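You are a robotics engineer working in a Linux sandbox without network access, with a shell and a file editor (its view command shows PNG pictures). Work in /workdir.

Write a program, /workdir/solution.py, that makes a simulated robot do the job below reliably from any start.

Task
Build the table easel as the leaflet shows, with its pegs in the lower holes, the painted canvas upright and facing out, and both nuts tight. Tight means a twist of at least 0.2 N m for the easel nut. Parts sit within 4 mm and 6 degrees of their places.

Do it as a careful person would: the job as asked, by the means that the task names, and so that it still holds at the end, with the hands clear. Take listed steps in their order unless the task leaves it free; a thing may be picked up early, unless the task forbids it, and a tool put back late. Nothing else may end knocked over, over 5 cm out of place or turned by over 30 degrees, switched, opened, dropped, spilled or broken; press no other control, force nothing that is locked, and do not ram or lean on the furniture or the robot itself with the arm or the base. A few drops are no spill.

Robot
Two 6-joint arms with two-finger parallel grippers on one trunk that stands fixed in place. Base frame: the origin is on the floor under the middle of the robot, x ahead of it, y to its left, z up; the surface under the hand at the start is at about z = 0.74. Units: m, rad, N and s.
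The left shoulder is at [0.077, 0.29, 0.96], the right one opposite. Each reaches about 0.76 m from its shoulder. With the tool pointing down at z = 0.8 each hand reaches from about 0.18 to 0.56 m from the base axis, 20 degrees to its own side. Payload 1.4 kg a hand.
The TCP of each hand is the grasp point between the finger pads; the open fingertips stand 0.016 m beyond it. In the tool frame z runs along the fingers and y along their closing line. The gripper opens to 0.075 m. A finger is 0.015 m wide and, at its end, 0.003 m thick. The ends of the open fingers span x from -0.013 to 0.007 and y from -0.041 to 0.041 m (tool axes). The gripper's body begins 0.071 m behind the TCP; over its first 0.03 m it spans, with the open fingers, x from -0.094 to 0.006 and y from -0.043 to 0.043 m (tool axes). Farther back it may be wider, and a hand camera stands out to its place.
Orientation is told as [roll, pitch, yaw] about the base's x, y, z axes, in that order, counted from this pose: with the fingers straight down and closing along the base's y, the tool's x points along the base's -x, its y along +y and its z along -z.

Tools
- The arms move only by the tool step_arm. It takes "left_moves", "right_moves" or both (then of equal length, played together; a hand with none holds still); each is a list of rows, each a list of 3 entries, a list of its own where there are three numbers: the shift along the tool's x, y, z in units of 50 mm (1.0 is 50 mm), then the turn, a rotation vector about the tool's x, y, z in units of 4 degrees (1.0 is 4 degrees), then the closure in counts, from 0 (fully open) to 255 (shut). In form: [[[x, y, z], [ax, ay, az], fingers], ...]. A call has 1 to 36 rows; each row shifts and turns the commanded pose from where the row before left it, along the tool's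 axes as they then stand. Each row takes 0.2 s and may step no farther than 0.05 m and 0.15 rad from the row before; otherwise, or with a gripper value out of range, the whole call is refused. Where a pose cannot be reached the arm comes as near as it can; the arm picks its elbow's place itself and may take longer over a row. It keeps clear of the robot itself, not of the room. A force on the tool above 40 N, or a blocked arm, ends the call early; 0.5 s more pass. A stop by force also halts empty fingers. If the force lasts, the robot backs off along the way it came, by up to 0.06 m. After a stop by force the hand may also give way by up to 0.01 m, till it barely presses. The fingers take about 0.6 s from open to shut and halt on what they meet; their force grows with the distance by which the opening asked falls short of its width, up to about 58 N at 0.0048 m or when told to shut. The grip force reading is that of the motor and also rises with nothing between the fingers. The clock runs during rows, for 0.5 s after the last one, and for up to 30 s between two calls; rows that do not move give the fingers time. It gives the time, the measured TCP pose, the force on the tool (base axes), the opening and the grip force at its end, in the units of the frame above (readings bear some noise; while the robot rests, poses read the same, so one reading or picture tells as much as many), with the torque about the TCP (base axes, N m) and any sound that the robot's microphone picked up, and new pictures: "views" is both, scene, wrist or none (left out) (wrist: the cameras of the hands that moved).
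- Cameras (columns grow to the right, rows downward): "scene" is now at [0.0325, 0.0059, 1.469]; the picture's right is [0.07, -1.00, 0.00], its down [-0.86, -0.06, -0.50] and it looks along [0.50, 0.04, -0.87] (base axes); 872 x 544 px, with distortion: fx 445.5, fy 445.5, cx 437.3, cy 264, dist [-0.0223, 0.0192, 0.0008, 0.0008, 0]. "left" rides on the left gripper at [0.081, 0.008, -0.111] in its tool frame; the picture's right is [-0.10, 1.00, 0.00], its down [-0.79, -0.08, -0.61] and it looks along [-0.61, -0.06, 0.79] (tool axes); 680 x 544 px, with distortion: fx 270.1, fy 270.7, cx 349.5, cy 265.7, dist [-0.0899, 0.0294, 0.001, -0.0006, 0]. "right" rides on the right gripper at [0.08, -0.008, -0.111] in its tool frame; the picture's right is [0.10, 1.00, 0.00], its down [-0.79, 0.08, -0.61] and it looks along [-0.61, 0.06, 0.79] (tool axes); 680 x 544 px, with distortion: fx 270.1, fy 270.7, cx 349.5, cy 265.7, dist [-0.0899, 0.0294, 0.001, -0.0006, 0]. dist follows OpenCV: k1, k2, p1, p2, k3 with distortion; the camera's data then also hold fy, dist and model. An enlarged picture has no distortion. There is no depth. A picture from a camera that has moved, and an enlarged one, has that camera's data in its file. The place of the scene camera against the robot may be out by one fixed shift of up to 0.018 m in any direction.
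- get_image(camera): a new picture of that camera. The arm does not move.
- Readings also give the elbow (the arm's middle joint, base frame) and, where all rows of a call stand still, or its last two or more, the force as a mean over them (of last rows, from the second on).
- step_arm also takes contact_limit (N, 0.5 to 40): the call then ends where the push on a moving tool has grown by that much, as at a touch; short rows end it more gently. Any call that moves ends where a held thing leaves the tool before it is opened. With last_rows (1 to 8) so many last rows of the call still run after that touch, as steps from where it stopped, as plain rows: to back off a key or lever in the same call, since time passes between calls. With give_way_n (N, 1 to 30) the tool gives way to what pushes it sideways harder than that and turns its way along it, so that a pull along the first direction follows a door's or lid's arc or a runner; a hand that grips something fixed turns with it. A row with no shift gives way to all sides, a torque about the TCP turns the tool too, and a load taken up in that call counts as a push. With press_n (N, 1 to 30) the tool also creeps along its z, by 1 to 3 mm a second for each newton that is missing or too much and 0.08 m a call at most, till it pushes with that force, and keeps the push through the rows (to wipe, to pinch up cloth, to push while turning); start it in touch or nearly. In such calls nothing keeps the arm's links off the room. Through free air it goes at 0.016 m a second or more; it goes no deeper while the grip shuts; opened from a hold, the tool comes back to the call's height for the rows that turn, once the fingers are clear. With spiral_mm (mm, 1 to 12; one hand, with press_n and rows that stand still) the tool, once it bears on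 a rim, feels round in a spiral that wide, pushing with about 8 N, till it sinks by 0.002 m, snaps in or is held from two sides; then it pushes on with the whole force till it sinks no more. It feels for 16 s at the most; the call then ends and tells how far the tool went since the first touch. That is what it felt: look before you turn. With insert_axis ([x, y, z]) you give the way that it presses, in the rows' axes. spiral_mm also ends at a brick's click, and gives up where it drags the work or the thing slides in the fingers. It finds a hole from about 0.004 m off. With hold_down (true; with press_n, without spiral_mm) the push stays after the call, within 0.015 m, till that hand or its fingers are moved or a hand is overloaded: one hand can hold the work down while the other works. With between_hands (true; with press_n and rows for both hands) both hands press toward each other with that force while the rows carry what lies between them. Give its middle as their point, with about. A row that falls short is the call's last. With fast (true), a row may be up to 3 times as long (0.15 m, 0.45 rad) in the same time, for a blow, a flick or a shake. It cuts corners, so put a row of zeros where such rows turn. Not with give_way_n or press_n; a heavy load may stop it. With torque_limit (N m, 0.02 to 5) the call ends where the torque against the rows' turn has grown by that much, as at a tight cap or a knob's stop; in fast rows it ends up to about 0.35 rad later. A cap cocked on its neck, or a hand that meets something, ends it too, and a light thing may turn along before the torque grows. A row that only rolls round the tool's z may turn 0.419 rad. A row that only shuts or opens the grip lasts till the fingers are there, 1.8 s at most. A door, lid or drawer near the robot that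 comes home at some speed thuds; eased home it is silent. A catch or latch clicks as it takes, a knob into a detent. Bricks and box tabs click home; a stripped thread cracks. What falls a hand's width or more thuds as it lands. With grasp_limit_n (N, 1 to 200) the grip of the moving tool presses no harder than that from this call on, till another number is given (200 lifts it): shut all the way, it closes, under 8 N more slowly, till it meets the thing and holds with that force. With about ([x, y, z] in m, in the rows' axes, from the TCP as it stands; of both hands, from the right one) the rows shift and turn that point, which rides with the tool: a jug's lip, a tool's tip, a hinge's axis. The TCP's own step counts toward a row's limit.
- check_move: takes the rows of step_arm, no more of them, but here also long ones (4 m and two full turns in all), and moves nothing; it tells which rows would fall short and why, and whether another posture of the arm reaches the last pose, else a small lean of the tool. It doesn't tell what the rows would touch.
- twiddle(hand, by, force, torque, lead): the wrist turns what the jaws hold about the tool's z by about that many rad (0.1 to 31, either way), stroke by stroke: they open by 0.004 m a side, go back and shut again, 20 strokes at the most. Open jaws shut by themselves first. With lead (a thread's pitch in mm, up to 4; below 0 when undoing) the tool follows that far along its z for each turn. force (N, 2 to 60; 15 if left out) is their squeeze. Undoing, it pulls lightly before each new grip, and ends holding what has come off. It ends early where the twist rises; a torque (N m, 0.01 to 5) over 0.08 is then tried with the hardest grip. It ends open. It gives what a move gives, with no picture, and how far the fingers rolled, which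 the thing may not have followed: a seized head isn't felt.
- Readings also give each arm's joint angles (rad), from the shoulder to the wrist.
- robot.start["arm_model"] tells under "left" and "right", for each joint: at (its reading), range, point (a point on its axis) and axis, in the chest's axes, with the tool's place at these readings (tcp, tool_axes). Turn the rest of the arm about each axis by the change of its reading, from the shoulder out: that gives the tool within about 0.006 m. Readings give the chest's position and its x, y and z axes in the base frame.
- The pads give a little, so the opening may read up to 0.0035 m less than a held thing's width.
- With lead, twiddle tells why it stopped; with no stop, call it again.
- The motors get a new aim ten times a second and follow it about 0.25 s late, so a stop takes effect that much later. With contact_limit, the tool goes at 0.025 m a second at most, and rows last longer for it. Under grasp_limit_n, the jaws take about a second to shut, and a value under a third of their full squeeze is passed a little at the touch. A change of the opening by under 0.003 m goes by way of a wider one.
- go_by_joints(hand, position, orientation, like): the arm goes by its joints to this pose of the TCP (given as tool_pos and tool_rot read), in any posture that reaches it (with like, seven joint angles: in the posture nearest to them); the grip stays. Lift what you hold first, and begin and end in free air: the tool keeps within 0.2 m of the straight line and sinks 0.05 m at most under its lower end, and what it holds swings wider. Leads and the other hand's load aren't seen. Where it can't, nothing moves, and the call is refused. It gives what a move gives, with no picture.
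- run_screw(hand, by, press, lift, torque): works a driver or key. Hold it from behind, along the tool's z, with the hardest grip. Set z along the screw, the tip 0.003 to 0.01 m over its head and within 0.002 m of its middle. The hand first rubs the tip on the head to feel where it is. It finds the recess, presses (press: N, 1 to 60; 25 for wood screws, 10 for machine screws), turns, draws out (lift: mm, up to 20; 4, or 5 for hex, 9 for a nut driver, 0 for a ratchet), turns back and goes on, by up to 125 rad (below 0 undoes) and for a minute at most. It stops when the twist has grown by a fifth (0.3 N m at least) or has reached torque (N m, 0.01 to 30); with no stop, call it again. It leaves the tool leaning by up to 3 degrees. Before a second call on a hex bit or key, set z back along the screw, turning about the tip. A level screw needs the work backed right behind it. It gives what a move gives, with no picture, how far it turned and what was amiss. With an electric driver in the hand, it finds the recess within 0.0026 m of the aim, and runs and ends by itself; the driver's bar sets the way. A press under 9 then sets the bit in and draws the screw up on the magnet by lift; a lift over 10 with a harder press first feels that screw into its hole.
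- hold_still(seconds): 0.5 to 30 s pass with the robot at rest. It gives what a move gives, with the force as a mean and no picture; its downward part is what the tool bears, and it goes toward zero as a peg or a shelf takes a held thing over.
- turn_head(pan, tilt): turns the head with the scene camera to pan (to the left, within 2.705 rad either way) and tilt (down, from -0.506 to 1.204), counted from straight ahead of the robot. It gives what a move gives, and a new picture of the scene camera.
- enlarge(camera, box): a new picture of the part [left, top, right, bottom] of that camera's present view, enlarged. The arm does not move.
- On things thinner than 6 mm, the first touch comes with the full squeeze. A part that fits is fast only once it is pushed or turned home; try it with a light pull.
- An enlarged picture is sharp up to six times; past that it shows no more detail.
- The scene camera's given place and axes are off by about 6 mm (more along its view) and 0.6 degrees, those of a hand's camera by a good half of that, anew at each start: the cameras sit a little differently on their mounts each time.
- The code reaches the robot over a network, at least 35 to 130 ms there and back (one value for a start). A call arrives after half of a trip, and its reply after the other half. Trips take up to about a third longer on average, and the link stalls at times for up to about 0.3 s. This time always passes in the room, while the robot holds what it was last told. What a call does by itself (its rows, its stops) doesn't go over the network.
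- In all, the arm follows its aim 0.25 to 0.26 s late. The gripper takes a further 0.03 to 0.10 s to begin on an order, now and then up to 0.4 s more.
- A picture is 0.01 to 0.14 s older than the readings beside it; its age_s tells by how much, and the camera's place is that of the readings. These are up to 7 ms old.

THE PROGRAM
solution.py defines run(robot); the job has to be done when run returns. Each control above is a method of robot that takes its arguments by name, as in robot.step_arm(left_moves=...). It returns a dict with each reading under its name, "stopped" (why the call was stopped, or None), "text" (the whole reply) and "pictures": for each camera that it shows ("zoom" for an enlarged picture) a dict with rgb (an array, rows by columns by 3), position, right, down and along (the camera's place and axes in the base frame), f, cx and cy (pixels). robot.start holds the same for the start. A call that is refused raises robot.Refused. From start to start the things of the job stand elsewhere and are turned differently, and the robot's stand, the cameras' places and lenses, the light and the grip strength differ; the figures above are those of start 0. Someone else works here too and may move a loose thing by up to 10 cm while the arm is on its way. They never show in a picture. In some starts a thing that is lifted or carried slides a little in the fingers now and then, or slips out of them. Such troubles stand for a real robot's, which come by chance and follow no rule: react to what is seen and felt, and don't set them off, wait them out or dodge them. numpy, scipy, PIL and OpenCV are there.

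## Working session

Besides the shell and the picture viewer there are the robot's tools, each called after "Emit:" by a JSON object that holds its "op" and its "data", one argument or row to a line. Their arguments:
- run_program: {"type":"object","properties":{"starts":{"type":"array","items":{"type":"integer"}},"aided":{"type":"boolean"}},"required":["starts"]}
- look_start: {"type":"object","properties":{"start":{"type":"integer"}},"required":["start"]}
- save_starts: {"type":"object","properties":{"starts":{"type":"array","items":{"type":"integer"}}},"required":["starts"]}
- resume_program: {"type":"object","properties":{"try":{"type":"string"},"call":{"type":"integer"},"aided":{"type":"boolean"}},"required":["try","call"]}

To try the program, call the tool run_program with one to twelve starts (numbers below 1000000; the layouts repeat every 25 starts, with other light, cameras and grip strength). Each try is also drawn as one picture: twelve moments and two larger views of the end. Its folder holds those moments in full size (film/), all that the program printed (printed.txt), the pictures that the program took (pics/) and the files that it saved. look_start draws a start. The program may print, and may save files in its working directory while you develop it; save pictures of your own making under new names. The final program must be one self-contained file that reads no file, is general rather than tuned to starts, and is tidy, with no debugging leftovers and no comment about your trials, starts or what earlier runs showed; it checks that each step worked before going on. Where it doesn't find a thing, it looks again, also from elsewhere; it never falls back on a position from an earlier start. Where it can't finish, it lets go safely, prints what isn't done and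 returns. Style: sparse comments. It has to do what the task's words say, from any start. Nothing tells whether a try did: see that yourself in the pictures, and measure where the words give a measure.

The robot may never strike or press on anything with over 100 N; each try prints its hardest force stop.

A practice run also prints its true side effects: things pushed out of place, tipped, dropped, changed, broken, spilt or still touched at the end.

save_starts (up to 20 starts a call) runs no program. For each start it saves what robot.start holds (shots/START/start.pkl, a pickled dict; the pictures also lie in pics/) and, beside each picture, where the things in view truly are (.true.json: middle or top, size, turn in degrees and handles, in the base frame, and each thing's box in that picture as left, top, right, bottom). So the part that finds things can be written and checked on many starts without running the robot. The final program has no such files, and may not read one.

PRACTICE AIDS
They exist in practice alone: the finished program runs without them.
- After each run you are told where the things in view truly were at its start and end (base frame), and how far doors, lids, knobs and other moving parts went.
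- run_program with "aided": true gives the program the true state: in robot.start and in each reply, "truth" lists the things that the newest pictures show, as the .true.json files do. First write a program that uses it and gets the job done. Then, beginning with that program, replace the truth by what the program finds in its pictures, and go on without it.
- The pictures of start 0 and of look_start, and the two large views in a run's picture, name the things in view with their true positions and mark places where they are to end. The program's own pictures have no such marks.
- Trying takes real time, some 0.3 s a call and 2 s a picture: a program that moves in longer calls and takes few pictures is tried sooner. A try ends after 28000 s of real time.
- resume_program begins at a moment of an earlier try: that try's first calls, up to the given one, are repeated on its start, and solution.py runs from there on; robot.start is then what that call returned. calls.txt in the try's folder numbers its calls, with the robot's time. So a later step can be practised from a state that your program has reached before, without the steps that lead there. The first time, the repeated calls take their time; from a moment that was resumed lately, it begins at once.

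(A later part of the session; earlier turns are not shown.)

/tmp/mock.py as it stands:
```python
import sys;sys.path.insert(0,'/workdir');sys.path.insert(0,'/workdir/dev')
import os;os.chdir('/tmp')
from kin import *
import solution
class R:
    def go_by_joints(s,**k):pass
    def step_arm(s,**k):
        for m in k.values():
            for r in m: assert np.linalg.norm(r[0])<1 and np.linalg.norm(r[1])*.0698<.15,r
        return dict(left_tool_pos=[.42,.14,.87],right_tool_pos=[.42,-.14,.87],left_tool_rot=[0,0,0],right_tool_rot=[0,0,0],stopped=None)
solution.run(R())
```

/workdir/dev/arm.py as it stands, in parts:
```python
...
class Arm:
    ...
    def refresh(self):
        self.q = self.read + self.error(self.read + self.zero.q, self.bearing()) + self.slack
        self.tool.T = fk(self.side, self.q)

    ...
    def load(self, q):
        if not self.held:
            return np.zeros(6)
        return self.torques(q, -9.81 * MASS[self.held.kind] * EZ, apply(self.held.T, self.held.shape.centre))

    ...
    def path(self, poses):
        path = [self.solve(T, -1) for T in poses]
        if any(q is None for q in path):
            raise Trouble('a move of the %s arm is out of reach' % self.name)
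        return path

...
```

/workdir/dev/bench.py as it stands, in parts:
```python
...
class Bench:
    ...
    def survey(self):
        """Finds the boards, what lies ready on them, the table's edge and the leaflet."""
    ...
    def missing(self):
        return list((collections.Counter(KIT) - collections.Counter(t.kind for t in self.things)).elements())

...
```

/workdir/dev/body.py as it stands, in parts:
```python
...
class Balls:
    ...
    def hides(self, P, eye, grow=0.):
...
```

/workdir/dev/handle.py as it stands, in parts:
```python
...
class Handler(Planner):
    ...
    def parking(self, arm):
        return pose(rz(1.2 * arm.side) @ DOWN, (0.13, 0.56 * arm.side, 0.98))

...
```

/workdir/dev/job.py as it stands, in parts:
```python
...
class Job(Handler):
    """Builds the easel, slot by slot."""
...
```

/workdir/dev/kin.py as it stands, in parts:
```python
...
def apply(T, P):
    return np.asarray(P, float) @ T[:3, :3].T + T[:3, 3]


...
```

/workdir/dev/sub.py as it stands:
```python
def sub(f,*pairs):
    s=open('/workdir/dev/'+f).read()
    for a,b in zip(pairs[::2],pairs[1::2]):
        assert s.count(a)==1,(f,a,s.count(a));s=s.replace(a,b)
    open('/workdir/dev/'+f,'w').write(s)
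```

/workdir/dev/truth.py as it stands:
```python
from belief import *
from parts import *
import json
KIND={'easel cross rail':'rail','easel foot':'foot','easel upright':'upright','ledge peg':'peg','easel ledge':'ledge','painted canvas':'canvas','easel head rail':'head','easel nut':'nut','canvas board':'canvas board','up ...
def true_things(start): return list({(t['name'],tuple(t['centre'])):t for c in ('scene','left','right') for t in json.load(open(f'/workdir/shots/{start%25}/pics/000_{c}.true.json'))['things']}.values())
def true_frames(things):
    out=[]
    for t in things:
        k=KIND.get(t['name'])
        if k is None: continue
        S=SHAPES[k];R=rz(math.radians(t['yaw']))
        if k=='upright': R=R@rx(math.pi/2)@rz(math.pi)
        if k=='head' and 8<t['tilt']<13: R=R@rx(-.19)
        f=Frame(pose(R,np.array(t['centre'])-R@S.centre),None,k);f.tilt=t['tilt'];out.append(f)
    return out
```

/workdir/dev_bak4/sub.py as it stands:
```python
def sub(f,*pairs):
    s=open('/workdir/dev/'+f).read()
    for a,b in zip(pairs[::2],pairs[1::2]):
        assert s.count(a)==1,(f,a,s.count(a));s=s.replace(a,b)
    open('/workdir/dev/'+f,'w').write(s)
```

```bash
cd /workdir/dev; cat belief.py vision.py find.py
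```

```text
from parts import *


class Frame:
    """An uncertain pose within a parent frame; a part, if it has a kind."""

    def __init__(self, T, parent=None, kind=None):
        self.T, self.parent, self.kind = T.copy(), parent, kind
        self.shape = SHAPES.get(kind)

    @property
    def world(self):
        return self.T if self.parent is None else self.parent.world @ self.T

    @property
    def middle(self):
        return apply(self.world, self.shape.centre)

    @property
    def solid(self):
        return self.world, self.shape

    def lineage(self):
        return [self] + ([] if self.parent is None else self.parent.lineage())

    def twists(self):
        return adjoint(self.world)

    def bump(self, d):
        self.T = self.T @ nudge(d)


class Belief:
    """One Kalman filter over the errors of all frames: cameras, arms and parts."""

    def __init__(self):
        self.slots, self.P = {}, np.zeros((0, 0))

    def add(self, frame, cov):
        n = len(self.P)
        self.slots[frame] = slice(n, n + 6)
        self.P = np.pad(self.P, (0, 6))
        self.P[n:, n:] = cov
        return frame

    def rates(self, frame, base):
        """How each error moves frame against base, along and about frame's own axes."""
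        A = np.zeros((6, len(self.P)))
        for sign, end in ((1, frame), (-1, base)):
            for f in end.lineage() if end else ():
                A[:, self.slots[f]] += sign * f.twists()
        return adjoint(inv(frame.world)) @ A

    def doubt(self, frame, base):
        A = self.rates(frame, base)
        return A @ self.P @ A.T

    def loosen(self, frame, cov, at=None):
        """Adds doubt, given in the frame's own axes or in those of the pose at."""
        M = np.eye(6) if at is None else adjoint(inv(frame.world) @ at)
        s = self.slots[frame]
        self.P[s, s] += M @ cov @ M.T

    def fade(self, frame, keep, cov):
        """Forgets the share 1 - keep of each of a frame's errors, in favour of cov."""
        s = self.slots[frame]
        self.P[s] *= keep[:, None]
        self.P[:, s] *= keep
        self.P[s, s] += cov * np.sqrt(np.outer(1 - keep ** 2, 1 - keep ** 2))

    def put(self, frame, parent, T, cov):
        frame.parent, frame.T = parent, T.copy()
        self.fade(frame, np.zeros(6), cov)

    def turn(self, frame, T):
        """Gives a symmetric part other axes."""
        s, M = self.slots[frame], adjoint(inv(T))
        self.P[s] = M @ self.P[s]
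        self.P[:, s] = self.P[:, s] @ M.T
        frame.T = frame.T @ T

    def attach(self, frame, parent):
        F = np.eye(len(self.P))
        F[self.slots[frame]] = self.rates(frame, parent)
        self.P = F @ self.P @ F.T
        frame.T, frame.parent = frame.world if parent is None else inv(parent.world) @ frame.world, parent

    def measure(self, frame, base, T, seen, floor):
        """Takes in that frame is best thought at T within base, after a look worth the information seen."""
        done = np.zeros(len(self.P))
        for _ in range(3):
            A = self.rates(frame, base)
            S = A @ self.P @ A.T + floor
            miss = offset(frame.world, T if base is None else base.world @ T) + A @ done
            step = self.P @ A.T @ np.linalg.solve(S, miss) - done
            for f, s in self.slots.items():
                f.bump(step[s])
            done += step
        B = A @ self.P
        self.P = self.P - B.T @ np.linalg.solve(np.eye(6) + seen @ S, seen) @ B
        self.P = (self.P + self.P.T) / 2

    def insist(self, frame, base, T, cov):
        """Takes in that frame lies at T within base, give or take cov."""
        W, S = frame.world, self.doubt(frame, base) + spread(0.01, 0.01)
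        W = W @ nudge(S @ np.linalg.solve(S + cov, offset(W, T if base is None else base.world @ T)))
        self.measure(frame, base, W if base is None else inv(base.world) @ W, np.linalg.inv(cov), spread(0.01, 0.01))
from geom import *


def camera_pose(picture):
    u, _, v = np.linalg.svd(np.array([picture['right'], picture['down'], picture['along']]).T)
    return pose(u @ v, picture['position'])


OPPONENT = np.array([[1 / 3, 1 / 3, 1 / 3], [2.2, -2.2, 0], [0.6, 0.6, -1.2]], np.float32)


class View:
    """A picture without distortion, taken from a frame."""

    def __init__(self, picture, frame):
        rgb = np.ascontiguousarray(picture['rgb'])
        self.frame, self.f = frame, float(picture['f'])
        self.c = np.array([picture['cx'], picture['cy']], float)
        self.size = np.array(rgb.shape[1::-1])
        if picture.get('dist') is not None:
            K = np.array([[self.f, 0, self.c[0]], [0, picture.get('fy', self.f), self.c[1]], [0, 0, 1]])
            new = K.copy()
            new[1, 1] = self.f
            maps = cv2.initUndistortRectifyMap(K, np.array(picture['dist'], float), None, new, tuple(self.size), cv2.CV_32FC1)
            rgb = cv2.remap(rgb, *maps, cv2.INTER_CUBIC, borderMode=cv2.BORDER_REPLICATE)
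        self.rgb = rgb
        self.light = rgb.astype(np.float32) + 14

    @property
    def T(self):
        return self.frame.world

    @property
    def eye(self):
        return self.T[:3, 3]

    def project(self, X):
        x = apply(inv(self.T), X)
        return x[..., :2] / np.maximum(x[..., 2:], 1e-4) * self.f + self.c, x[..., 2]

    def ray(self, u):
        u = (np.asarray(u, float) - self.c) / self.f
        return np.concatenate([u, np.ones(u.shape[:-1] + (1,))], -1) @ self.T[:3, :3].T

    def on_level(self, u, z):
        d = self.ray(u)
        return self.eye + d * ((z - self.eye[2]) / d[..., 2:])

    def inside(self, u, margin=0):
        return ((u > margin) & (u < self.size - 1 - margin)).all(-1)


class Outlook(View):
    """The view that a lens would have of a point from a frame, without the picture."""

    def __init__(self, lens, frame, at, zoom):
        x = apply(inv(frame.world), at)
        self.frame, self.f, self.size = frame, lens['f'] * zoom, lens['size']
        u = np.clip(x[:2] / max(x[2], 1e-3) * lens['f'] + self.size / 2, self.size / zoom / 2, self.size - self.size / zoom / 2)
        self.c = self.size / 2 - (u - self.size / 2) * zoom


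def stitch(tiles):
    """One picture from enlarged parts of the same view."""
    f = np.mean([t['f'] for t in tiles])
    boxes = np.array([[(np.array(k) - (t['cx'], t['cy'])) * f / t['f'] for k in ((0, 0), t['rgb'].shape[1::-1])] for t in tiles])
    low = boxes[:, 0].min(0)
    size = tuple(int(k) - 1 for k in boxes[:, 1].max(0) - low)
    total = np.zeros(size[::-1] + (4,), np.float32)
    for t, box in zip(tiles, boxes):
        h, w = t['rgb'].shape[:2]
        fade = np.outer(*[np.clip(np.minimum(np.arange(n), np.arange(n)[::-1]) / 20, 1e-3, 1) for n in (h, w)])
        layer = (np.dstack([t['rgb'], np.ones((h, w))]) * fade[..., None]).astype(np.float32)
        total += cv2.warpAffine(layer, np.c_[np.eye(2) * f / t['f'], box[0] - low], size)
    rgb = (total[..., :3] / np.maximum(total[..., 3:], 1e-6)).round().astype(np.uint8)
    return dict(tiles[0], rgb=rgb, f=f, cx=-low[0], cy=-low[1])


def rarity(normals):
    """Weights, 1 on average, that favour the edges whose direction few others share."""
    w = (((normals @ normals.T) ** 8).mean(1) + 0.04) ** -0.7
    return (w / w.mean()).astype(np.float32)


class Trace:
    """The edge points that a view shows of some solids, given as (pose, shape), in the frame W that they move with."""

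    def __init__(self, view, W, solids, others=(), spacing=7.):
        self.view = view
        screens = [(inv(T), shape, 0.) for T, shape in solids] + [(inv(T), shape, shape.halo) for T, shape in others]
        found = []
        for k, (T, shape) in enumerate(solids):
            P, D, label = shape.edges(apply(inv(T), view.eye))
            X = apply(T, P)
            u, z = view.project(X)
            step = np.minimum(np.r_[0, np.linalg.norm(np.diff(u, axis=0), axis=1)], spacing)
            step[1:][label[1:] != label[:-1]] = spacing / 2
            rounded = (label >= 1000) | np.r_[False, (np.diff(D, axis=0) != 0).any(1)]
            cell = np.floor(np.cumsum(step * np.where(rounded, 1.8, 1)) / spacing)
            keep = (z > 0.02) & view.inside(u, 4) & np.r_[True, cell[1:] != cell[:-1]]
            found.append(np.c_[X, D @ T[:3, :3].T, label + 2000 * k][keep])
        found = np.vstack(found)
        for back, shape, halo in screens:
            if len(found):
                found = found[~shape.hides(apply(back, found[:, :3]), apply(back, view.eye), halo)]
        self.P, self.D, self.label = apply(inv(W), found[:, :3]), found[:, 3:6] @ W[:3, :3], found[:, 6]
        self.place(W)

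    def __len__(self):
        return len(self.P)

    def place(self, W):
        self.W, self.X = W, apply(W, self.P)
        self.u, self.z = self.view.project(self.X)
        t = self.view.project(self.X + self.D @ W[:3, :3].T * 1e-4)[0] - self.u
        self.t = t / np.maximum(np.linalg.norm(t, axis=1, keepdims=True), 1e-9)
        self.n = self.t[:, ::-1] * (1, -1)

    def profiles(self, reach):
        """Edge strength at whole pixels from -reach to reach across each edge point."""
        k = np.arange(-reach - 3, reach + 4, dtype=np.float32)
        base = self.u[:, None] + self.n[:, None] * k[:, None]
        total = 0
        for along in (-2., 0., 2.):
            at = (base + along * self.t[:, None]).astype(np.float32)
            total = total + cv2.remap(self.view.light, at, None, cv2.INTER_LINEAR, borderMode=cv2.BORDER_REPLICATE)
        slope = (total[:, 4:-2] - total[:, 2:-4]) * 0.3 + (total[:, 5:-1] - total[:, 1:-5]) * 0.2
        slope = (slope / total.mean(1, keepdims=True)) @ OPPONENT.T
        same = (self.label[1:] == self.label[:-1]) & (np.abs((self.t[1:] * self.t[:-1]).sum(1)) > 0.97)
        same &= np.linalg.norm(np.diff(self.u, axis=0), axis=1) < 16
        mean, count = slope.copy(), np.ones(len(slope), np.float32)
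        share = same.astype(np.float32) * 0.5
        mean[1:] += slope[:-1] * share[:, None, None]
        mean[:-1] += slope[1:] * share[:, None, None]
        count[1:] += share
        count[:-1] += share
        return np.linalg.norm(mean, axis=2) / count[:, None]

    def seek(self, reach):
        """The strongest three edges near each point: their offsets and their weights."""
        S = self.profiles(reach + 1)
        a, b, c = S[:, :-2], S[:, 1:-1], S[:, 2:]
        peak = np.where((b >= a) & (b > c), b, 0)
        order = np.argsort(-peak, axis=1)[:, :3]
        where = np.arange(-reach, reach + 1) + 0.5 * (a - c) / np.minimum(a - 2 * b + c, -1e-6)
        strength = np.take_along_axis(peak, order, 1)
        self.found = np.take_along_axis(where, order, 1) + (self.n * self.u).sum(1)[:, None]
        self.weight = strength ** 2 / (strength ** 2 + 0.045 ** 2) * (0.35 + 0.65 * strength / (strength[:, :1] + 1e-6))
        self.weight[strength < 0.012] = 0
        self.normal = self.n

    def misses(self, sigma):
        """Offset to the matched edge and the match's weight, for each point."""
        r = self.found - (self.normal * self.u).sum(1)[:, None]
        w = self.weight / (1 + (r / sigma) ** 2) ** 2
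        best = np.argmax(w, 1)[:, None]
        return np.take_along_axis(r, best, 1)[:, 0], np.take_along_axis(w, best, 1)[:, 0]

    def rates(self, n):
        """Pixels that each point moves along n for a nudge of the frame."""
        g = np.c_[n * self.view.f, -(n * (self.u - self.view.c)).sum(1)] / self.z[:, None]
        g = g @ self.view.T[:3, :3].T @ self.W[:3, :3]
        return np.c_[g, np.cross(self.P, g)]


class Fit:
    """Moves a frame, expected at prior with covariance cov, till the edges of its solids lie on edges in the view."""

    def __init__(self, view, prior, cov, solids, others=(), reaches=(10, 6, 4, 3), start=None):
        info, W = np.linalg.inv(cov), prior if start is None else start
        self.prior, self.cov, self.seen = prior, cov, np.zeros((6, 6))
        self.count = self.total = self.quality = 0
        for reach in reaches:
            t = self.trace = Trace(view, W, [(W @ T, shape) for T, shape in solids], others)
            if len(t) < 6:
                break
            t.seek(reach)
            for sigma in (reach * 0.6, reach * 0.45, reach * 0.4):
                r, w = t.misses(sigma)
                J = t.rates(t.normal)
                w = w / (sigma * 0.7) ** 2 / max(1., len(t) / 60.) ** 0.5
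                self.seen = J.T @ (J * w[:, None])
                W = W @ nudge(np.linalg.solve(self.seen + info, J.T @ (w * r) - info @ offset(prior, W)))
                t.place(W)
        else:
            self.count, self.total = len(t), np.minimum(t.misses(1.8)[1] * 2.2, 1) @ rarity(t.n)
            self.quality = self.total / self.count
        self.W = W
        self.cost = offset(prior, W) @ info @ offset(prior, W)
        self.merit = self.total * (0.5 + self.quality) - 0.5 * self.cost


def edge_maps(tones, blur, turns=8):
    """Saturated edge strength for each direction of the normal, widened by blur."""
    gx = cv2.Sobel(tones, cv2.CV_32F, 1, 0, scale=0.125)
    gy = cv2.Sobel(tones, cv2.CV_32F, 0, 1, scale=0.125)
    xx, xy, yy = (gx * gx).sum(2), (gx * gy).sum(2), (gy * gy).sum(2)
    maps = []
    for a in np.arange(turns) * np.pi / turns:
        c, s = np.float32(math.cos(a)), np.float32(math.sin(a))
        along = c * c * xx + 2 * c * s * xy + s * s * yy
        e = np.maximum(along - 2.5 * (xx + yy - along), 0)
        e = e / (e + 0.05 ** 2)
        maps.append(cv2.GaussianBlur(cv2.dilate(e, np.ones((blur, blur), np.uint8)), (0, 0), blur / 3))
    return np.array(maps)


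def slide(trace, reach, turns, keep):
    """The likeliest places in the picture for a trace's points, after a shift and a turn."""
    view = trace.view
    pick = np.unique(np.linspace(0, len(trace) - 1, 260).astype(int))
    u, n = trace.u[pick], trace.n[pick]
    k = 1 if reach < 16 else 2 if reach < 45 else 3 if reach < 90 else 4
    R = int(reach / k) + 1
    low = np.maximum(u.min(0) - reach - 40, 0).astype(int)
    w, h = (np.minimum(u.max(0) + reach + 40, view.size).astype(int) - low) // k
    small = cv2.resize(view.light[low[1]:low[1] + h * k, low[0]:low[0] + w * k], (w, h), interpolation=cv2.INTER_AREA)
    maps = edge_maps(cv2.transform(np.log(small), OPPONENT), 3)
    maps = np.pad([m - 0.7 * cv2.blur(m, (21, 21)) for m in maps], ((0, 0), (R, R), (R, R)))
    middle, share, found = u.mean(0), rarity(n), []
    for turn in turns:
        bins = np.round((np.arctan2(n[:, 1], n[:, 0]) + turn) / np.pi * 8).astype(int) % 8
        at = np.round(((u - middle) @ rz(turn)[:2, :2].T + middle - low + 0.5) / k - 0.5).astype(int)
        score = np.zeros((2 * R + 1, 2 * R + 1), np.float32)
        for (x, y), j, weight in zip(at, bins, share):
            if 0 <= x < w and 0 <= y < h:
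                score += weight * maps[j, y:y + 2 * R + 1, x:x + 2 * R + 1]
        found += [(score[y, x], np.array([x - R, y - R]) * k, turn) for y, x in peaks(score, 5, keep)]
    best = []
    for _, d, turn in sorted(found, key=lambda c: -c[0]):
        if len(best) < keep and all(np.linalg.norm(d - o[0]) > 4 * k or abs(turn - o[1]) > 0.12 for o in best):
            best.append((d, turn))
    return [(trace.u - middle) @ rz(turn)[:2, :2].T + middle + d for d, turn in best]


def peaks(score, width, keep):
    at = np.argwhere(score == cv2.dilate(score, np.ones((width, width), np.uint8)))
    return at[np.argsort(-score[tuple(at.T)])[:keep]]


def carry(trace, target, prior, cov):
    """The pose that brings a trace's points near the target pixels."""
    info, W = np.linalg.inv(cov), prior
    for _ in range(4):
        trace.place(W)
        J = np.vstack([trace.rates(np.tile(n, (len(trace), 1))) for n in np.eye(2)])
        w = 4 / len(trace)
        W = W @ nudge(np.linalg.solve(w * J.T @ J + info, w * J.T @ (target - trace.u).T.ravel() - info @ offset(prior, W)))
    return W


def search(view, prior, cov, solids, others=(), keep=3):
    """Like Fit, but from as far off as cov allows: tries the likeliest shifts and turns and keeps the best."""
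    trace = Trace(view, prior, [(prior @ T, shape) for T, shape in solids], others, 8.)
    if len(trace) < 6:
        return Fit(view, prior, cov, solids, others, (3,))
    Jx, Jy = [trace.rates(np.tile(n, (len(trace), 1))) for n in np.eye(2)]
    doubt = math.sqrt(max(((J @ cov) * J).sum(1).mean() for J in (Jx, Jy)))
    if doubt < 2.2:
        return Fit(view, prior, cov, solids, others, (6, 4, 3))
    arm = trace.u - trace.u.mean(0)
    spin = (arm[:, :1] * Jy - arm[:, 1:] * Jx).sum(0) / (arm ** 2).sum()
    turn, step = min(0.45, 2.2 * math.sqrt(spin @ cov @ spin)), max(0.03, 4 / np.abs(arm).max())
    turns = np.arange(-int(turn / step + 0.5), int(turn / step + 0.5) + 1) * step
    starts = [carry(trace, target, prior, cov) for target in slide(trace, min(160, 3 * doubt), turns, keep)]
    return max((Fit(view, prior, cov, solids, others, (10, 7, 4, 3), W) for W in starts + [prior]), key=lambda f: f.merit)
from vision import *
from parts import *

SAME = np.eye(4)
LYING = pose(rz(np.pi / 2) @ rx(np.pi / 2))
BARS = {
    'rail': [mm()],
    'foot': [pose(rz(a)) @ mm(0, -23.5) for a in (-np.pi / 2, np.pi / 2)],
    'ledge': [pose(rz(a)) @ mm(0, 9.4, 3) for a in (0, np.pi)],
    'head': [pose(rz(a)) @ mm(0, 8, 6) @ pose(rx(-0.12)) for a in (0, np.pi)],
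    'upright': [pose(rz(a)) @ LYING @ mm(0, 12, -106) for a in (0, np.pi)],
}


def ramp(x, low, high):
    return np.clip((x - low) / (high - low), 0, 1)


class Chart:
    """A view laid flat on a level, in colours relative to the bare table's. Rows run along x, columns along y."""
    CELL, LOW, SIZE = 0.002, np.array([0.12, -0.76]), (420, 760)

    def __init__(self, view, level, screens, boards):
        self.view, self.level = view, level
        grid = np.stack(np.meshgrid(*map(np.arange, self.SIZE), indexing='ij'), -1)
        X = self.place(grid)
        u, z = view.project(X)
        light = np.log(cv2.remap(cv2.GaussianBlur(view.light, (0, 0), 1), u.astype(np.float32), None, cv2.INTER_LINEAR,
                                 borderMode=cv2.BORDER_REPLICATE))
        coarse = X[1::3, 1::3].reshape(-1, 3)
        hidden = np.zeros(len(coarse), bool)
        for T, shape in screens:
            hidden |= shape.hides(apply(inv(T), coarse), apply(inv(T), view.eye), shape.halo + 0.002)
        hidden = hidden.reshape(X[1::3, 1::3].shape[:2]).astype(np.uint8)
        self.shown = view.inside(u, 2) & (z > 0.02) & (cv2.resize(hidden, self.SIZE[::-1], interpolation=cv2.INTER_NEAREST) == 0)
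        tones = np.dstack([light[..., 1], light[..., 0] - light[..., 1], light[..., 1] - light[..., 2]])
        bare = self.shown & (X[..., 0] > 0.36) & (X[..., 0] < 0.8) & (np.abs(X[..., 1]) < 0.55) & (tones[..., 2] > 0.1)
        for T, shape in boards:
            bare &= (np.abs(apply(inv(T), X)[..., :2]) > shape.high[:2] + 0.01).any(-1)
        sample = tones[bare] if bare.sum() > 50 else tones.reshape(-1, 3)
        table = np.median(sample[sample[:, 0] >= np.median(sample[:, 0])], 0)
        table = np.median(sample[np.abs(sample[:, 1] - table[1]) < 0.04], 0)
        self.light, self.red, self.yellow = (tones - table).transpose(2, 0, 1)
        self.bare = self.shown & (np.abs(self.red) < 0.055) & (np.abs(self.yellow) < 0.11) & (self.light > -0.45)
        warm = ramp(self.red, 0.03, 0.07) * ramp(self.red, 0.4, 0.3) * ramp(self.yellow, -0.2, -0.1)
        pale = ramp(self.light + 1.6 * self.yellow, -0.38, -0.18)
        self.wood, self.board = warm * pale, warm * (1 - pale)

    def place(self, cells):
        xy = self.LOW + np.asarray(cells) * self.CELL
        return np.concatenate([xy, np.full(xy.shape[:-1] + (1,), self.level)], -1)

    def cells(self, X):
        at = np.clip(np.round((X[..., :2] - self.LOW) / self.CELL).astype(int), 0, np.array(self.SIZE) - 1)
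        return at[..., 0], at[..., 1]

    def oblongs(self, vote, length, width, yaws, keep, wanted=None):
        """Poses on the table, x along the length, of the oblongs that gather most votes beyond their surroundings'."""
        vote = cv2.resize((vote * self.shown).astype(np.float32), None, fx=0.5, fy=0.5, interpolation=cv2.INTER_AREA)
        n = int(math.hypot(length, width) / self.CELL / 4) + 5
        d = np.stack(np.meshgrid(*[np.arange(-n, n + 1) * 2 * self.CELL] * 2, indexing='ij'), -1)
        scores = []
        for yaw in yaws:
            beyond = (np.abs(d @ rz(yaw)[:2, :2]) - (length / 2, width / 2)).max(-1)
            core, rim = ramp(beyond, 0.002, -0.002), (beyond > 0.008) & (beyond < 0.02)
            scores.append(cv2.filter2D(vote, -1, (core / core.sum() - 0.4 * rim / rim.sum()).astype(np.float32),
                                       borderType=cv2.BORDER_CONSTANT))
        scores = np.array(scores)
        best = scores.max(0) if wanted is None else scores.max(0) * wanted[::2, ::2]
        return [(best[i, j], pose(rz(yaws[scores[:, i, j].argmax()]), self.place((2 * i + 0.5, 2 * j + 0.5)) * (1, 1, 0) + TABLE * EZ))
                for i, j in peaks(best, 9, keep)]

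    def share(self, layer, T, shape):
        """The mean of a layer over the shown part of a solid's middle."""
        P = apply(T, shape.centre + (shape.P[::5] - shape.centre) * 0.8)
        at = self.cells(self.view.on_level(self.view.project(P)[0], self.level))
        return (layer[at] * self.shown[at]).sum() / max(1, self.shown[at].sum())


def find_bars(chart, kinds, others, wanted):
    """Fits of the wooden bars that the chart shows, as (kind, fit), best first."""
    found = []
    for score, T in chart.oblongs(chart.wood, 0.18, 0.032, np.arange(0, np.pi, np.pi / 45), 4 + 2 * len(kinds), wanted):
        if score < 0.22:
            break
        hidden = 1 - chart.shown[chart.cells(apply(T, np.outer(np.linspace(-0.11, 0.11, 23), EX)))].mean()
        cov = spread((9 + 50 * hidden, 6, 5), (7, 3, 3))
        for kind in dict.fromkeys(kinds):
            for lie in BARS[kind]:
                M = adjoint(inv(lie))
                fit = search(chart.view, T @ lie, M @ cov @ M.T, [(SAME, SHAPES[kind])], others, 2)
                if fit.quality > 0.7 and fit.count > 50 and chart.share(chart.bare, fit.W, SHAPES[kind]) < 0.15:
                    found.append((kind, fit))
    return sorted(found, key=lambda c: -c[1].count ** 0.5 * (c[1].quality - 0.62) + 0.02 * c[1].cost)


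def find_brass(chart, kinds, others, wanted):
    """Fits of the nuts and pegs that the chart shows, as (kind, fit), best first."""
    brass = cv2.GaussianBlur((ramp(chart.yellow, 0.22, 0.36) * (chart.red > -0.12) * chart.shown).astype(np.float32), (0, 0), 4.5)
    found = []
    for cell in peaks(brass * wanted, 13, 8):
        if brass[tuple(cell)] < 0.15:
            break
        at = chart.view.on_level(chart.view.project(chart.place(cell))[0], TABLE + 0.011)
        lies = {'nut': [SAME] + [pose(rz(a) @ rx(0.55)) for a in np.arange(0, 6, 1.05)],
                'peg': [pose(rz(a)) for a in np.arange(0, 6.2, 0.52)]}
        for kind in dict.fromkeys(kinds):
            shape = SHAPES[kind]
            for lie in lies[kind]:
                fit = search(chart.view, shift(*at) @ lie @ shift(*-shape.centre), spread(3.5, (9, 9, 1) if kind == 'nut' else (4, 1, 10)),
                             [(SAME, shape)], others, 2)
                if fit.quality > 0.75 and fit.count > 20 and chart.share(chart.bare, fit.W, shape) < 0.25:
                    found.append((kind, fit))
    return sorted(found, key=lambda c: -c[1].count ** 0.5 * (c[1].quality - 0.62) + 0.02 * c[1].cost)


def overlap(a, b):
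    """The share of solid a that lies within solid b's outline, seen from above."""
    P = apply(inv(b[0]) @ a[0], a[1].centre + (a[1].P[::4] - a[1].centre) * 0.8)
    return b[1].hides(P - inv(b[0])[:3, 2] * 0.05, P.mean(0) + inv(b[0])[:3, 2] * 5, 0.002).mean()


def find_parts(chart, kinds, others, known, wanted=None):
    """One fit for as many of the kinds as the chart shows apart from the known solids."""
    wanted = np.ones(Chart.SIZE) if wanted is None else wanted
    left, chosen = list(kinds), []
    for finder, group in ((find_bars, BARS), (find_brass, ('nut', 'peg'))):
        group = [k for k in kinds if k in group]
        for kind, fit in finder(chart, group, others, wanted) if group else ():
            solid = fit.W, SHAPES[kind]
            if kind in left and all(min(overlap(solid, s), overlap(s, solid)) < 0.25 for s in known):
                left.remove(kind)
                known = known + [solid]
                chosen.append((kind, fit))
    return chosen
```

```bash
cd /workdir; cat /tmp/t1.py | head -30; grep -h MARK runs/03[2-4]*/log.txt | tail -3; cat dev/mock.py; cat /tmp/g4.py
```

```text
import sys,time;sys.path.insert(0,'/workdir/dev')
from find import *
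from util import *
np.set_printoptions(precision=1,suppress=True,linewidth=170)
G=pickle.load(open('/tmp/gt.pkl','rb'));ims=[]
for s,(p,T,B) in list(G.items())[int(sys.argv[1])::2]:
    t0=time.time();v=View(p,T);K=[(W,SHAPES[n]) for n,W in B if n in('canvas','upright','peg')];boards=[(W,SHAPES[n]) for n,W in B if 'board' in n]
    c=Chart(v,TABLE+.016,K,boards);t1=time.time()
    R=find_parts(c,['rail','foot','foot','ledge','head','nut','nut'],K,(c.place(np.indices(c.SIZE).transpose(1,2,0))[...,0]>.26)*1.);o=[]
    for k,f in R:
        e=min((np.linalg.norm(apply(W,SHAPES[k].centre)-apply(f.W,SHAPES[k].centre))*1e3,57*np.arccos(min(1,W[:3,2]@f.W[:3,2])),57*abs(wrap(2*(yaw_of(W)-yaw_of(f.W)))/2 if k=='rail' else wrap(yaw_of(W)-yaw_of(f.W))*(k!='nut'))) for n,W in B if n==k)
        o.append(f'{k}:{f.quality:.2f}{np.array(e)}')
    print(s,f'{t1-t0:.1f} {time.time()-t1:.1f}s',*o,flush=True)
763 1298s MARK failed 22:07:19 cpu 10 rss 151
775 1313s MARK steadied 22:21:06 cpu 3 rss 127
858 1408s MARK failed 22:26:14 cpu 5 rss 128
from plan import *
from truth import *
import pickle
np.set_printoptions(precision=3,suppress=True,linewidth=170)
class R0:
    def __init__(s,n):s.start=pickle.load(open(f'/workdir/shots/{n}/start.pkl','rb'))
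def mock(n,cls=Planner):
    b=cls(R0(n))
    for a in b.arms:
        a.base.T=np.eye(4);a.read=ik(a.side,pose(rz(1.22*a.side)@DOWN,(.13,.56*a.side,.98)));a.refresh()
    F=true_frames(true_things(n))
    if not [f for f in F if f.kind=='canvas board']:F.append(Frame([f for f in F if f.kind=='canvas'][0].T@inv(mm(0,118,6)),None,'canvas board'))
    for k in('upright board','canvas board'):b.boards.append(b.add(k,[f for f in F if f.kind==k][0].T,spread(1,1)));b.boards[-1].T[2,3]=TABLE
    for f in F:
        if 'board' not in f.kind:
            T=f.T.copy()
            if f.kind=='peg':T=pose(T[:3,:3],f.middle-T[:3,:3]@f.shape.centre)
            t=b.add(f.kind,T,spread(1,1))
            if f.kind in('rail','foot','ledge','head','nut') and f.tilt>.7:
                c=t.middle;R0_=rz(yaw_of(T));best=None
                for a in np.radians(np.arange(0,360,10)):
                    R=rot(np.array([math.cos(a),math.sin(a),0])*math.radians(f.tilt))@R0_;W=pose(R,c-R@t.shape.centre)
                    g=clearance(moved(W,SKIN[f.kind]),[x.solid for x in b.boards])
                    if best is None or g>best[0]:best=(g,W)
                t.T=shift(z=max(0,-best[0]-.0007))@best[1]
    b.edge=min(b.boards[1].T[0,3]-.15,b.boards[0].T[0,3]-.15)-.04
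    b.table=Chart.__new__(Chart);b.table.level=TABLE;X=b.table.place(np.indices(Chart.SIZE).transpose(1,2,0))
    b.clear=(X[...,0]>b.edge)&(X[...,1]<b.boards[0].T[1,3]+.16)&(X[...,1]>b.boards[1].T[1,3]-.3)
    x,y=(b.boards[0].T+b.boards[1].T)[:2,3]*500;b.fixtures.append((SAME,Shape([(x+325,x+500,y-170,y+170,740,1030)])))
    return b
def draw(b,name='',extra=()):
    im=np.full(Chart.SIZE+(3,),255,np.uint8);im[~b.clear]=200
    for T,s in b.fixtures[1:]:im[cover(T,s.points)]=(170,220,170)
    for t in b.things:
        for h in t.shape.hulls:im[cover(t.world,h)]={'nut':(0,200,255),'canvas':(255,0,0),'peg':(0,200,255),'rail':(0,0,220),'head':(0,150,0),'ledge':(200,0,200),'foot':(40,90,160)}.get(t.kind,(120,120,120) if 'board' in t.kind and h[:,2].max()<.007 else (60,60,60))
    for W,s in extra:cv2.drawContours(im,cv2.findContours(cover(W,s.points).astype(np.uint8),0,1)[0],-1,(0,0,0),1)
    for s in (1,-1):
        for r in (.6,.7):cv2.circle(im,(int((.3*s+.76)/.002),int((.06-.12)/.002)),int(r/.002),(0,0,0),1)
    im=np.ascontiguousarray(im[::-1,::-1][50:-40,70:-80]);cv2.putText(im,str(name),(5,30),0,1,(0,0,0),2);return im
def sheet(ims,cols,f=.6):
    ims=ims+[ims[0]*0]*(-len(ims)%cols)
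    cv2.imwrite('/workdir/pics/s.png',cv2.resize(np.vstack([np.hstack(ims[k:k+cols]) for k in range(0,len(ims),cols)]),None,fx=f,fy=f,interpolation=cv2.INTER_AREA))
import sys,time;sys.path.insert(0,'/workdir/dev')
from mock import *
ims=[]
ORDER=['rail','foot','upright','peg','ledge','canvas','head','nut']
for n,kind in eval(sys.argv[1]):
    b=mock(n);b.site=b.choose_site()
    t=[t for t in b.loose(kind) if len(b.holds(t.kind,t.world,b.pairs(t.kind),[t],2))<2]
    if not t:print(n,kind,'graspable');continue
    t=t[0];blk=b.blockers(b.site)
    b.things=[x for x in b.things if x is t or x in b.boards or (ORDER.index(x.kind)>ORDER.index(kind) and x not in blk)]
    for s in b.slots:
        if ORDER.index(s.kind)<ORDER.index(kind):s.part=b.add(s.kind,b.site@s.T,0)
    t0=time.time();r=b.drag_way(t)
    print(n,kind,'%.1fs'%(time.time()-t0),r and (r[0].name,len(r[1]),r[1][0][:3,2],r[1][0][:3,3],r[1][-1][:3,3]))
    ims.append(draw(b,n,[(W,t.shape) for W in r[2][1:]] if r else []))
sheet(ims,4,.75)
```

```bash
cd /workdir; export OMP_NUM_THREADS=1 OPENBLAS_NUM_THREADS=1; cat > /tmp/m1.py <<'E'
import sys,time,resource;sys.path.insert(0,'/workdir/dev')
from job import *
import pickle
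d=pickle.load(open('/workdir/runs/011_start0/survey.pkl','rb'))
print(type(d),len(d))
print(d.keys() if isinstance(d,dict) else [type(x) for x in d])
E
python /tmp/m1.py; ls runs/011_start0 runs/011_start0/pics | head -30; cat runs/011_start0/calls.txt | cut -c1-150 | head -12
```

```text
<class 'list'> 7
[<class 'dict'>, <class 'dict'>, <class 'dict'>, <class 'dict'>, <class 'dict'>, <class 'dict'>, <class 'dict'>]
runs/011_start0:
calls.txt
film
film.png
pics
printed.txt
solution.py
survey.pkl

runs/011_start0/pics:
000_left.json
000_left.png
000_right.json
000_right.png
000_scene.json
000_scene.png
003_scene.json
003_scene.png
004_zoom.json
004_zoom.png
005_zoom.json
005_zoom.png
006_zoom.json
006_zoom.png
007_zoom.json
007_zoom.png
008_zoom.json
008_zoom.png
009_zoom.json
009_zoom.png
1 2.0 s go_by_joints
2 3.9 s go_by_joints
3 5.1 s turn_head
4 5.2 s enlarge
5 5.3 s enlarge
6 5.4 s enlarge
7 5.5 s enlarge
8 5.6 s enlarge
9 5.7 s enlarge
```

```bash
cd /workdir; export OMP_NUM_THREADS=1 OPENBLAS_NUM_THREADS=1; cat > /tmp/m1.py <<'E'
import sys,time,resource;sys.path.insert(0,'/workdir/dev')
from job import *
import pickle
d=pickle.load(open('/workdir/runs/011_start0/survey.pkl','rb'))
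class R:
    start=pickle.load(open('/workdir/shots/0/start.pkl','rb'));k=0
    class Refused(Exception):pass
    def turn_head(s,**k):return {'pictures':{'scene':d[0]}}
    def enlarge(s,**k):s.k+=1;return {'pictures':{'zoom':d[s.k]}}
j=Job(R())
for a in j.arms:a.read=ik(a.side,j.parking(a));a.refresh()
print(resource.getrusage(0).ru_maxrss/1024)
j.survey();print(j.missing(),resource.getrusage(0).ru_maxrss/1024,time.process_time())
E
python /tmp/m1.py; df -h /workdir | tail -1; du -sh runs
```

```text
98.2890625
[] 416.375 7.370083927
/dev/vda        252G  3.4G   78G   5% /
1.6G	runs
```

```bash
cd /workdir/dev; cat geom.py body.py parts.py
```

```text
from kin import *
from scipy.spatial import ConvexHull


def hull_planes(points):
    eq = ConvexHull(points).equations
    return eq[np.unique(np.round(eq * [1, 1, 1, 100], 4), axis=0, return_index=True)[1]]


def corners(b):
    return np.array([[x, y, z] for x in b[:2] for y in b[2:4] for z in b[4:]], float)


def across(axis):
    u = unit(np.cross(axis, EX if abs(axis[0]) < 0.9 else EY))
    return u, np.cross(axis, u)


def prism(a, b, r, n=12):
    u, v = across(unit(b - a))
    t = np.arange(n) * 2 * np.pi / n
    rim = r * (np.outer(np.cos(t), u) + np.outer(np.sin(t), v))
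    return np.vstack([a + rim, b + rim])


def merged_cells(full):
    full = full.copy()
    for start in np.argwhere(full):
        if not full[tuple(start)]:
            continue
        end = start + 1
        for a in range(3):
            while end[a] < full.shape[a]:
                more = end + np.eye(3, dtype=int)[a]
                if not full[tuple(map(slice, start, more))].all():
                    break
                end = more
        full[tuple(map(slice, start, end))] = False
        yield start, end


class Shape:
    """A solid given in mm: boxes less cut boxes, rods, round holes' rims and further hulls."""

    def __init__(self, add=(), cut=(), rods=(), rims=(), hulls=(), lines=(), parts=(), halo=0.):
        self.halo = halo / 1000
        self.hulls = [np.array(h, float) / 1000 for h in hulls]
        self.rods = [(np.array(a, float) / 1000, np.array(b, float) / 1000, r / 1000) for a, b, r, *_ in rods]
        self.lines = edges = [np.array(e, float) for e in lines]
        for T, part in parts:
            self.hulls += [apply(T, h) for h in part.hulls]
            edges += [apply(T, e / 1000) * 1000 for e in part.lines]
        if len(add):
            boxes = np.array(list(add) + list(cut), float).reshape(-1, 3, 2)
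            grid = [np.unique(boxes[:, a]) for a in range(3)]
            mid = np.stack(np.meshgrid(*[(g[1:] + g[:-1]) / 2 for g in grid], indexing='ij'), -1)[..., None, :]
            inside = ((mid > boxes[..., 0]) & (mid < boxes[..., 1])).all(-1)
            full = inside[..., :len(add)].any(-1) & ~inside[..., len(add):].any(-1)
            for lo, hi in merged_cells(full):
                self.hulls.append(corners([grid[a][i[a]] for a in range(3) for i in (lo, hi)]) / 1000)
            for a in range(3):
                b, c = [k for k in range(3) if k != a]
                F = np.pad(np.moveaxis(full, a, 0), ((0, 0), (1, 1), (1, 1))).astype(int)
                crease = (F[:, 1:, 1:] + F[:, :-1, :-1] - F[:, 1:, :-1] - F[:, :-1, 1:]) != 0
                for i, j, k in np.argwhere(crease):
                    if i and crease[i - 1, j, k]:
                        continue
                    n = i
                    while n < len(crease) and crease[n, j, k]:
                        n += 1
                    e = np.zeros((2, 3))
                    e[:, a], e[:, b], e[:, c] = grid[a][[i, n]], grid[b][j], grid[c][k]
                    edges.append(e)
        rims = list(rims) + [(rod[end], np.subtract(rod[1], rod[0]), rod[2]) for rod in rods for end in rod[3:]]
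        P, D, self.label = [np.zeros((0, 3))], [np.zeros((0, 3))], []
        for a, b in edges:
            n = int(np.linalg.norm(b - a) + 0.37)
            t = (np.arange(n) + 1.2) / (n + 1.4)
            P.append(a + np.outer(t, b - a))
            D.append(np.tile(unit(b - a), (n, 1)))
        for centre, axis, r in rims:
            u, v = across(unit(axis))
            t = np.arange(0, 2 * np.pi, 2 * np.pi / (36 if r < 8 else 72))
            P.append(centre + r * (np.outer(np.cos(t), u) + np.outer(np.sin(t), v)))
            D.append(np.outer(-np.sin(t), u) + np.outer(np.cos(t), v))
        self.label = np.repeat(np.arange(len(P)), [len(p) for p in P])
        self.P, self.D = np.vstack(P) / 1000, np.vstack(D)
        self.hulls += [prism(a, b, r) for a, b, r in self.rods]
        planes = [hull_planes(h) for h in self.hulls]
        most = max(map(len, planes))
        self.planes = np.array([np.vstack([p, np.repeat(p[:1], most - len(p), 0)]) for p in planes])
        self.points = np.vstack(self.hulls)
        self.low, self.high = self.points.min(0), self.points.max(0)
        self.centre = (self.low + self.high) / 2
        self.radius = np.linalg.norm(self.points - self.centre, axis=1).max()

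    def edges(self, eye):
        """Points, directions and edge numbers of the creases and of the outlines seen from eye."""
        P, D, L = [self.P], [self.D], [self.label]
        for k, (a, b, r) in enumerate(self.rods):
            axis = unit(b - a)
            out = eye - a - axis * ((eye - a) @ axis)
            far = np.linalg.norm(out)
            c = min(1., r / max(far, 1e-9))
            t = np.linspace(0.07, 0.93, 16)
            for s in (-1, 1):
                n = (c * out + s * math.sqrt(1 - c * c) * np.cross(axis, out)) / max(far, 1e-9)
                P.append(a + r * n + np.outer(t, b - a))
                D.append(np.tile(axis, (len(t), 1)))
                L.append(np.full(len(t), 1000 + 4 * k + s))
        return np.vstack(P), np.vstack(D), np.concatenate(L)

    def hides(self, P, eye, grow=0.):
        """Which of the points lie behind this solid as seen from eye."""
        ray = eye - P
        far = np.linalg.norm(ray, axis=1)
        ray = ray / far[:, None]
        off = self.centre - P
        t = np.clip((off * ray).sum(1), 0, far)
        near = np.flatnonzero(np.linalg.norm(off - ray * t[:, None], axis=1) < self.radius + 2 * grow)
        hidden = np.zeros(len(P), bool)
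        if len(near):
            N = self.planes[..., :3].reshape(-1, 3).T
            shape = (len(near),) + self.planes.shape[:2]
            height = (P[near] @ N).reshape(shape) + self.planes[..., 3] - grow
            rate = (ray[near] @ N).reshape(shape)
            t = -height / np.where(np.abs(rate) < 1e-9, 1e-9, rate)
            enter = np.maximum(np.where(rate < 0, t, -1).max(2), 0)
            leave = np.minimum(np.where(rate >= 0, t, 9).min(2), far[near, None])
            hidden[near] = (leave - enter > 4e-4).any(1)
        return hidden

    def distance(self, P):
        """A lower bound on each point's distance from the solid, below 0 inside."""
        height = (P @ self.planes[..., :3].reshape(-1, 3).T).reshape((len(P),) + self.planes.shape[:2])
        return (height + self.planes[..., 3]).max(2).min(1)


def spread(mm, deg):
    """Covariance of a pose from its standard deviations along and about its own axes."""
    return np.diag(np.r_[np.broadcast_to(mm, 3) / 1000, np.radians(np.broadcast_to(deg, 3))] ** 2)


def nudge(d):
    return pose(rot(d[3:]), d[:3])


def offset(A, B):
    D = inv(A) @ B
    return np.r_[D[:3, 3], rotvec(D[:3, :3])]


def adjoint(T):
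    R, p = T[:3, :3], T[:3, 3]
    return np.block([[R, np.cross(p, R.T).T], [np.zeros((3, 3)), R]])


def mm(x=0., y=0., z=0.):
    return shift(x / 1000, y / 1000, z / 1000)
from parts import *
from scipy.spatial.distance import cdist


def finger_balls():
    balls = []
    for z in (14.4, 10, 5, 0, -6, -13, -21, -30, -41, -54):
        r = 1.6 + (14.4 - z) * 0.13
        near = np.interp(z, (-50, 16), (12, 4)) - r
        far = np.interp(z, (-54, -36, 16), (-96, -62, -10)) + r * 1.3
        balls += [(x, r, z, r) for x in np.linspace(near, far, 2 + int((near - far) / max(6, 1.6 * r)))]
    return np.array(balls) / 1000


FINGER = finger_balls()
PALM = np.array([(x, y, -77, 12) for x in np.linspace(-85, -2, 6) for y in np.linspace(-38, 38, 6)]
                + [(-82, 0, -98, 19), (-44, 0, -108, 33), (-44, 0, -136, 33), (-44, 0, -166, 36)]
                + [(x, 0, -119, 8) for x in range(-5, 70, 11)] + [(82, y, -113, 17) for y in (-7, 7)]) / 1000


def hand_balls(opening):
    one = FINGER + (0, opening / 2, 0, 0)
    return np.vstack([one, one * (1, -1, 1, 1), PALM])


def link_balls(side, q):
    _, P, A = chain(side, q)
    motor = P[4] + 0.062 * A[4]
    links = [(P[0] - 0.04 * EZ, P[1], 2, 0.055), (P[1], P[2], 6, 0.046), (P[2], P[3], 7, 0.046), (P[3], motor, 3, 0.04)]
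    return np.vstack([np.c_[np.linspace(a, b, n), np.full(n, r)] for a, b, n, r in links])


def moved(T, balls):
    return np.c_[apply(T, balls[:, :3]), balls[:, 3]]


def clearance(balls, solids, limit=0.05, floor=TABLE):
    """The least distance from the balls to the floor and to the solids, given as (pose, shape)."""
    least = min(limit, (balls[:, 2] - balls[:, 3]).min() - floor)
    for T, shape in solids:
        P = (balls[:, :3] - T[:3, 3]) @ T[:3, :3]
        box = np.linalg.norm(np.maximum(np.maximum(shape.low - P, P - shape.high), 0), axis=1) - balls[:, 3]
        near = box < max(least, 1e-9)
        if near.any():
            least = min(least, np.maximum(shape.distance(P[near]) - balls[near, 3], np.where(box[near] > 0, box[near], -1)).min())
    return least


def surface_balls(shape):
    """Small balls that cover a solid's edges and faces."""
    step = max(0.004, shape.radius / 11)
    grid = np.stack(np.meshgrid(*[np.linspace(a, b, 2 + int((b - a) / step / 1.5)) for a, b in zip(shape.low, shape.high)]), -1)
    grid = grid.reshape(-1, 3)
    P = np.vstack([shape.points, shape.P, grid[np.abs(shape.distance(grid)) < 1e-4]])
    P = P[np.unique(np.round(P / step), axis=0, return_index=True)[1]]
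    return np.c_[P, np.full(len(P), 0.0005)]


SKIN = {kind: surface_balls(shape) for kind, shape in SHAPES.items()}


def ball_gap(a, b, limit):
    for _ in range(2):
        low, high = (b[:, :3] - b[:, 3:]).min(0) - limit, (b[:, :3] + b[:, 3:]).max(0) + limit
        a, b = b, a[((a[:, :3] + a[:, 3:] > low) & (a[:, :3] - a[:, 3:] < high)).all(1)]
        if not len(b):
            return limit
    return min(limit, (cdist(a[:, :3], b[:, :3]) - a[:, 3:] - b[:, 3]).min())


class Balls:
    """An arm as something that hides what lies behind it."""
    halo = 0.003

    def __init__(self, balls):
        self.balls = balls

    def hides(self, P, eye, grow=0.):
        C, r = self.balls[:, :3] - eye, self.balls[:, 3] + grow
        apart = (C * C).sum(1)
        use = apart > (r + 0.012) ** 2
        far = np.linalg.norm(P - eye, axis=1)[:, None]
        along = (P - eye) @ C[use].T / far
        t = np.clip(along, 0, far)
        return (apart[use] - 2 * t * along + t * t < r[use] ** 2).any(1)
from geom import *

TABLE = 0.74
LEAN = rx(-math.radians(10))
SOCKET = pose(LEAN, (0, 0, 0.018))

SHAPES = {
    'rail': Shape([(-100, 100, -15, 15, 0, 18)], [(-76.5, -43.5, -15, 15, 9, 18), (43.5, 76.5, -15, 15, 9, 18)]),
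    'foot': Shape([(-16, 16, -64, 111, 0, 18)], [(-16, 16, 45.3, 76.3, 0, 9)],
                  parts=[(SOCKET, Shape([(-15, 15, -12.7, 12.7, -6, 32.3)], [(-9.5, 9.5, -6.5, 6.5, -6, 32.3)]))],
                  lines=[((-15, y, 18), (15, y, 18)) for y in (-12.9, 12.9)]),
    'upright': Shape([(-9, 9, -6, 6, 0, 212.3)], rods=[((0, 0, 212.3), (0, 0, 233), 2.8, 1)],
                     rims=[((0, y, z), EY, 3.2) for z in (62, 87) for y in (-6, 6)]),
    'peg': Shape(rods=[((0, -22.2, 0), (0, 0, 0), 6.5, 0, 1), ((0, 0, 0), (0, 12, 0), 3)]),
    'ledge': Shape([(-100, 100, -31.9, 13.9, 0, 13.8), (-100, 100, -31.9, -26, 13.8, 20.8)],
                   [(-70, -50, -6.9, 6.9, 0, 13.8), (50, 70, -6.9, 6.9, 0, 13.8)]),
    'canvas': Shape([(-90, 90, -7, 7, 0, 129)]),
    'head': Shape([(-85, 85, -29.9, 13.9, 0, 13.8), (-85, 85, -29.9, -24.1, -7, 0)], rims=[((x, 0, 13.8), EZ, 3.75) for x in (-60, 60)]),
    'nut': Shape(rods=[((0, 0, 4), (0, 0, 14), 12.75, 0, 1), ((0, 0, 0), (0, 0, 4), 8, 0)], rims=[((0, 0, 14), EZ, 3.3)]),
    'canvas board': Shape([(-120, 120, -150, 150, 0, 6)] + [(x - 11, x + 11, y - 4.5, y + 4.5, 6, 36) for x in (-51, 51) for y in (105.5, 130.5)]),
    'upright board': Shape([(-130, 130, -150, 150, 0, 6)] + [(x - 5, x + 5, -137, 76, 6, 14) for x in (-55, 55)]
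                           + [(x - 4.5, x + 4.5, 102, 142, 6, 15) for x in (-35, 35)]),
}
```

```bash
cd /workdir/dev; export OMP_NUM_THREADS=1 OPENBLAS_NUM_THREADS=1; python - <<'E'
from sub import sub
sub('find.py','''        coarse = X[1::3, 1::3].reshape(-1, 3)
        hidden = np.zeros(len(coarse), bool)
        for T, shape in screens:
            hidden |= shape.hides(apply(inv(T), coarse), apply(inv(T), view.eye), shape.halo + 0.002)
        hidden = hidden.reshape(X[1::3, 1::3].shape[:2]).astype(np.uint8)
''','''        coarse = X[1::3, 1::3]
        hidden = np.zeros(coarse.shape[:2], np.uint8)
        for T, shape in screens:
            for rows, part in zip(hidden.reshape(14, -1), apply(inv(T), coarse).reshape(14, -1, 3)):
                rows |= shape.hides(part, apply(inv(T), view.eye), shape.halo + 0.002)
''')
sub('vision.py','''    rgb = (total[..., :3] / np.maximum(total[..., 3:], 1e-6)).round().astype(np.uint8)
''','''    rgb = cv2.merge([cv2.divide(total[..., k], total[..., 3] + 1e-6, dtype=cv2.CV_8U) for k in range(3)])
''')
E
python /tmp/m1.py; cat > /tmp/m2.py <<'E'
import tracemalloc;tracemalloc.start()
import sys;sys.path.insert(0,'/workdir/dev')
import find,vision,bench
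def wrap(o,n):
    f=getattr(o,n)
    def g(*a,**k):
        c=tracemalloc.get_traced_memory()[0];tracemalloc.reset_peak();r=f(*a,**k);p=tracemalloc.get_traced_memory()[1]
        if p-c>2e7:print(n,c>>20,p>>20)
        return r
    setattr(o,n,g)
wrap(bench,'stitch');wrap(find.Chart,'__init__');wrap(find.Chart,'oblongs');wrap(vision,'slide');wrap(vision.View,'__init__')
exec(open('/tmp/m1.py').read())
E
python /tmp/m2.py
```

```text
98.45703125
[] 224.92578125 7.242436523
122.9453125
stitch 41 128
__init__ 49 106
__init__ 77 136
__init__ 93 152
oblongs 99 127
__init__ 93 152
[] 251.99609375 18.751319647
```

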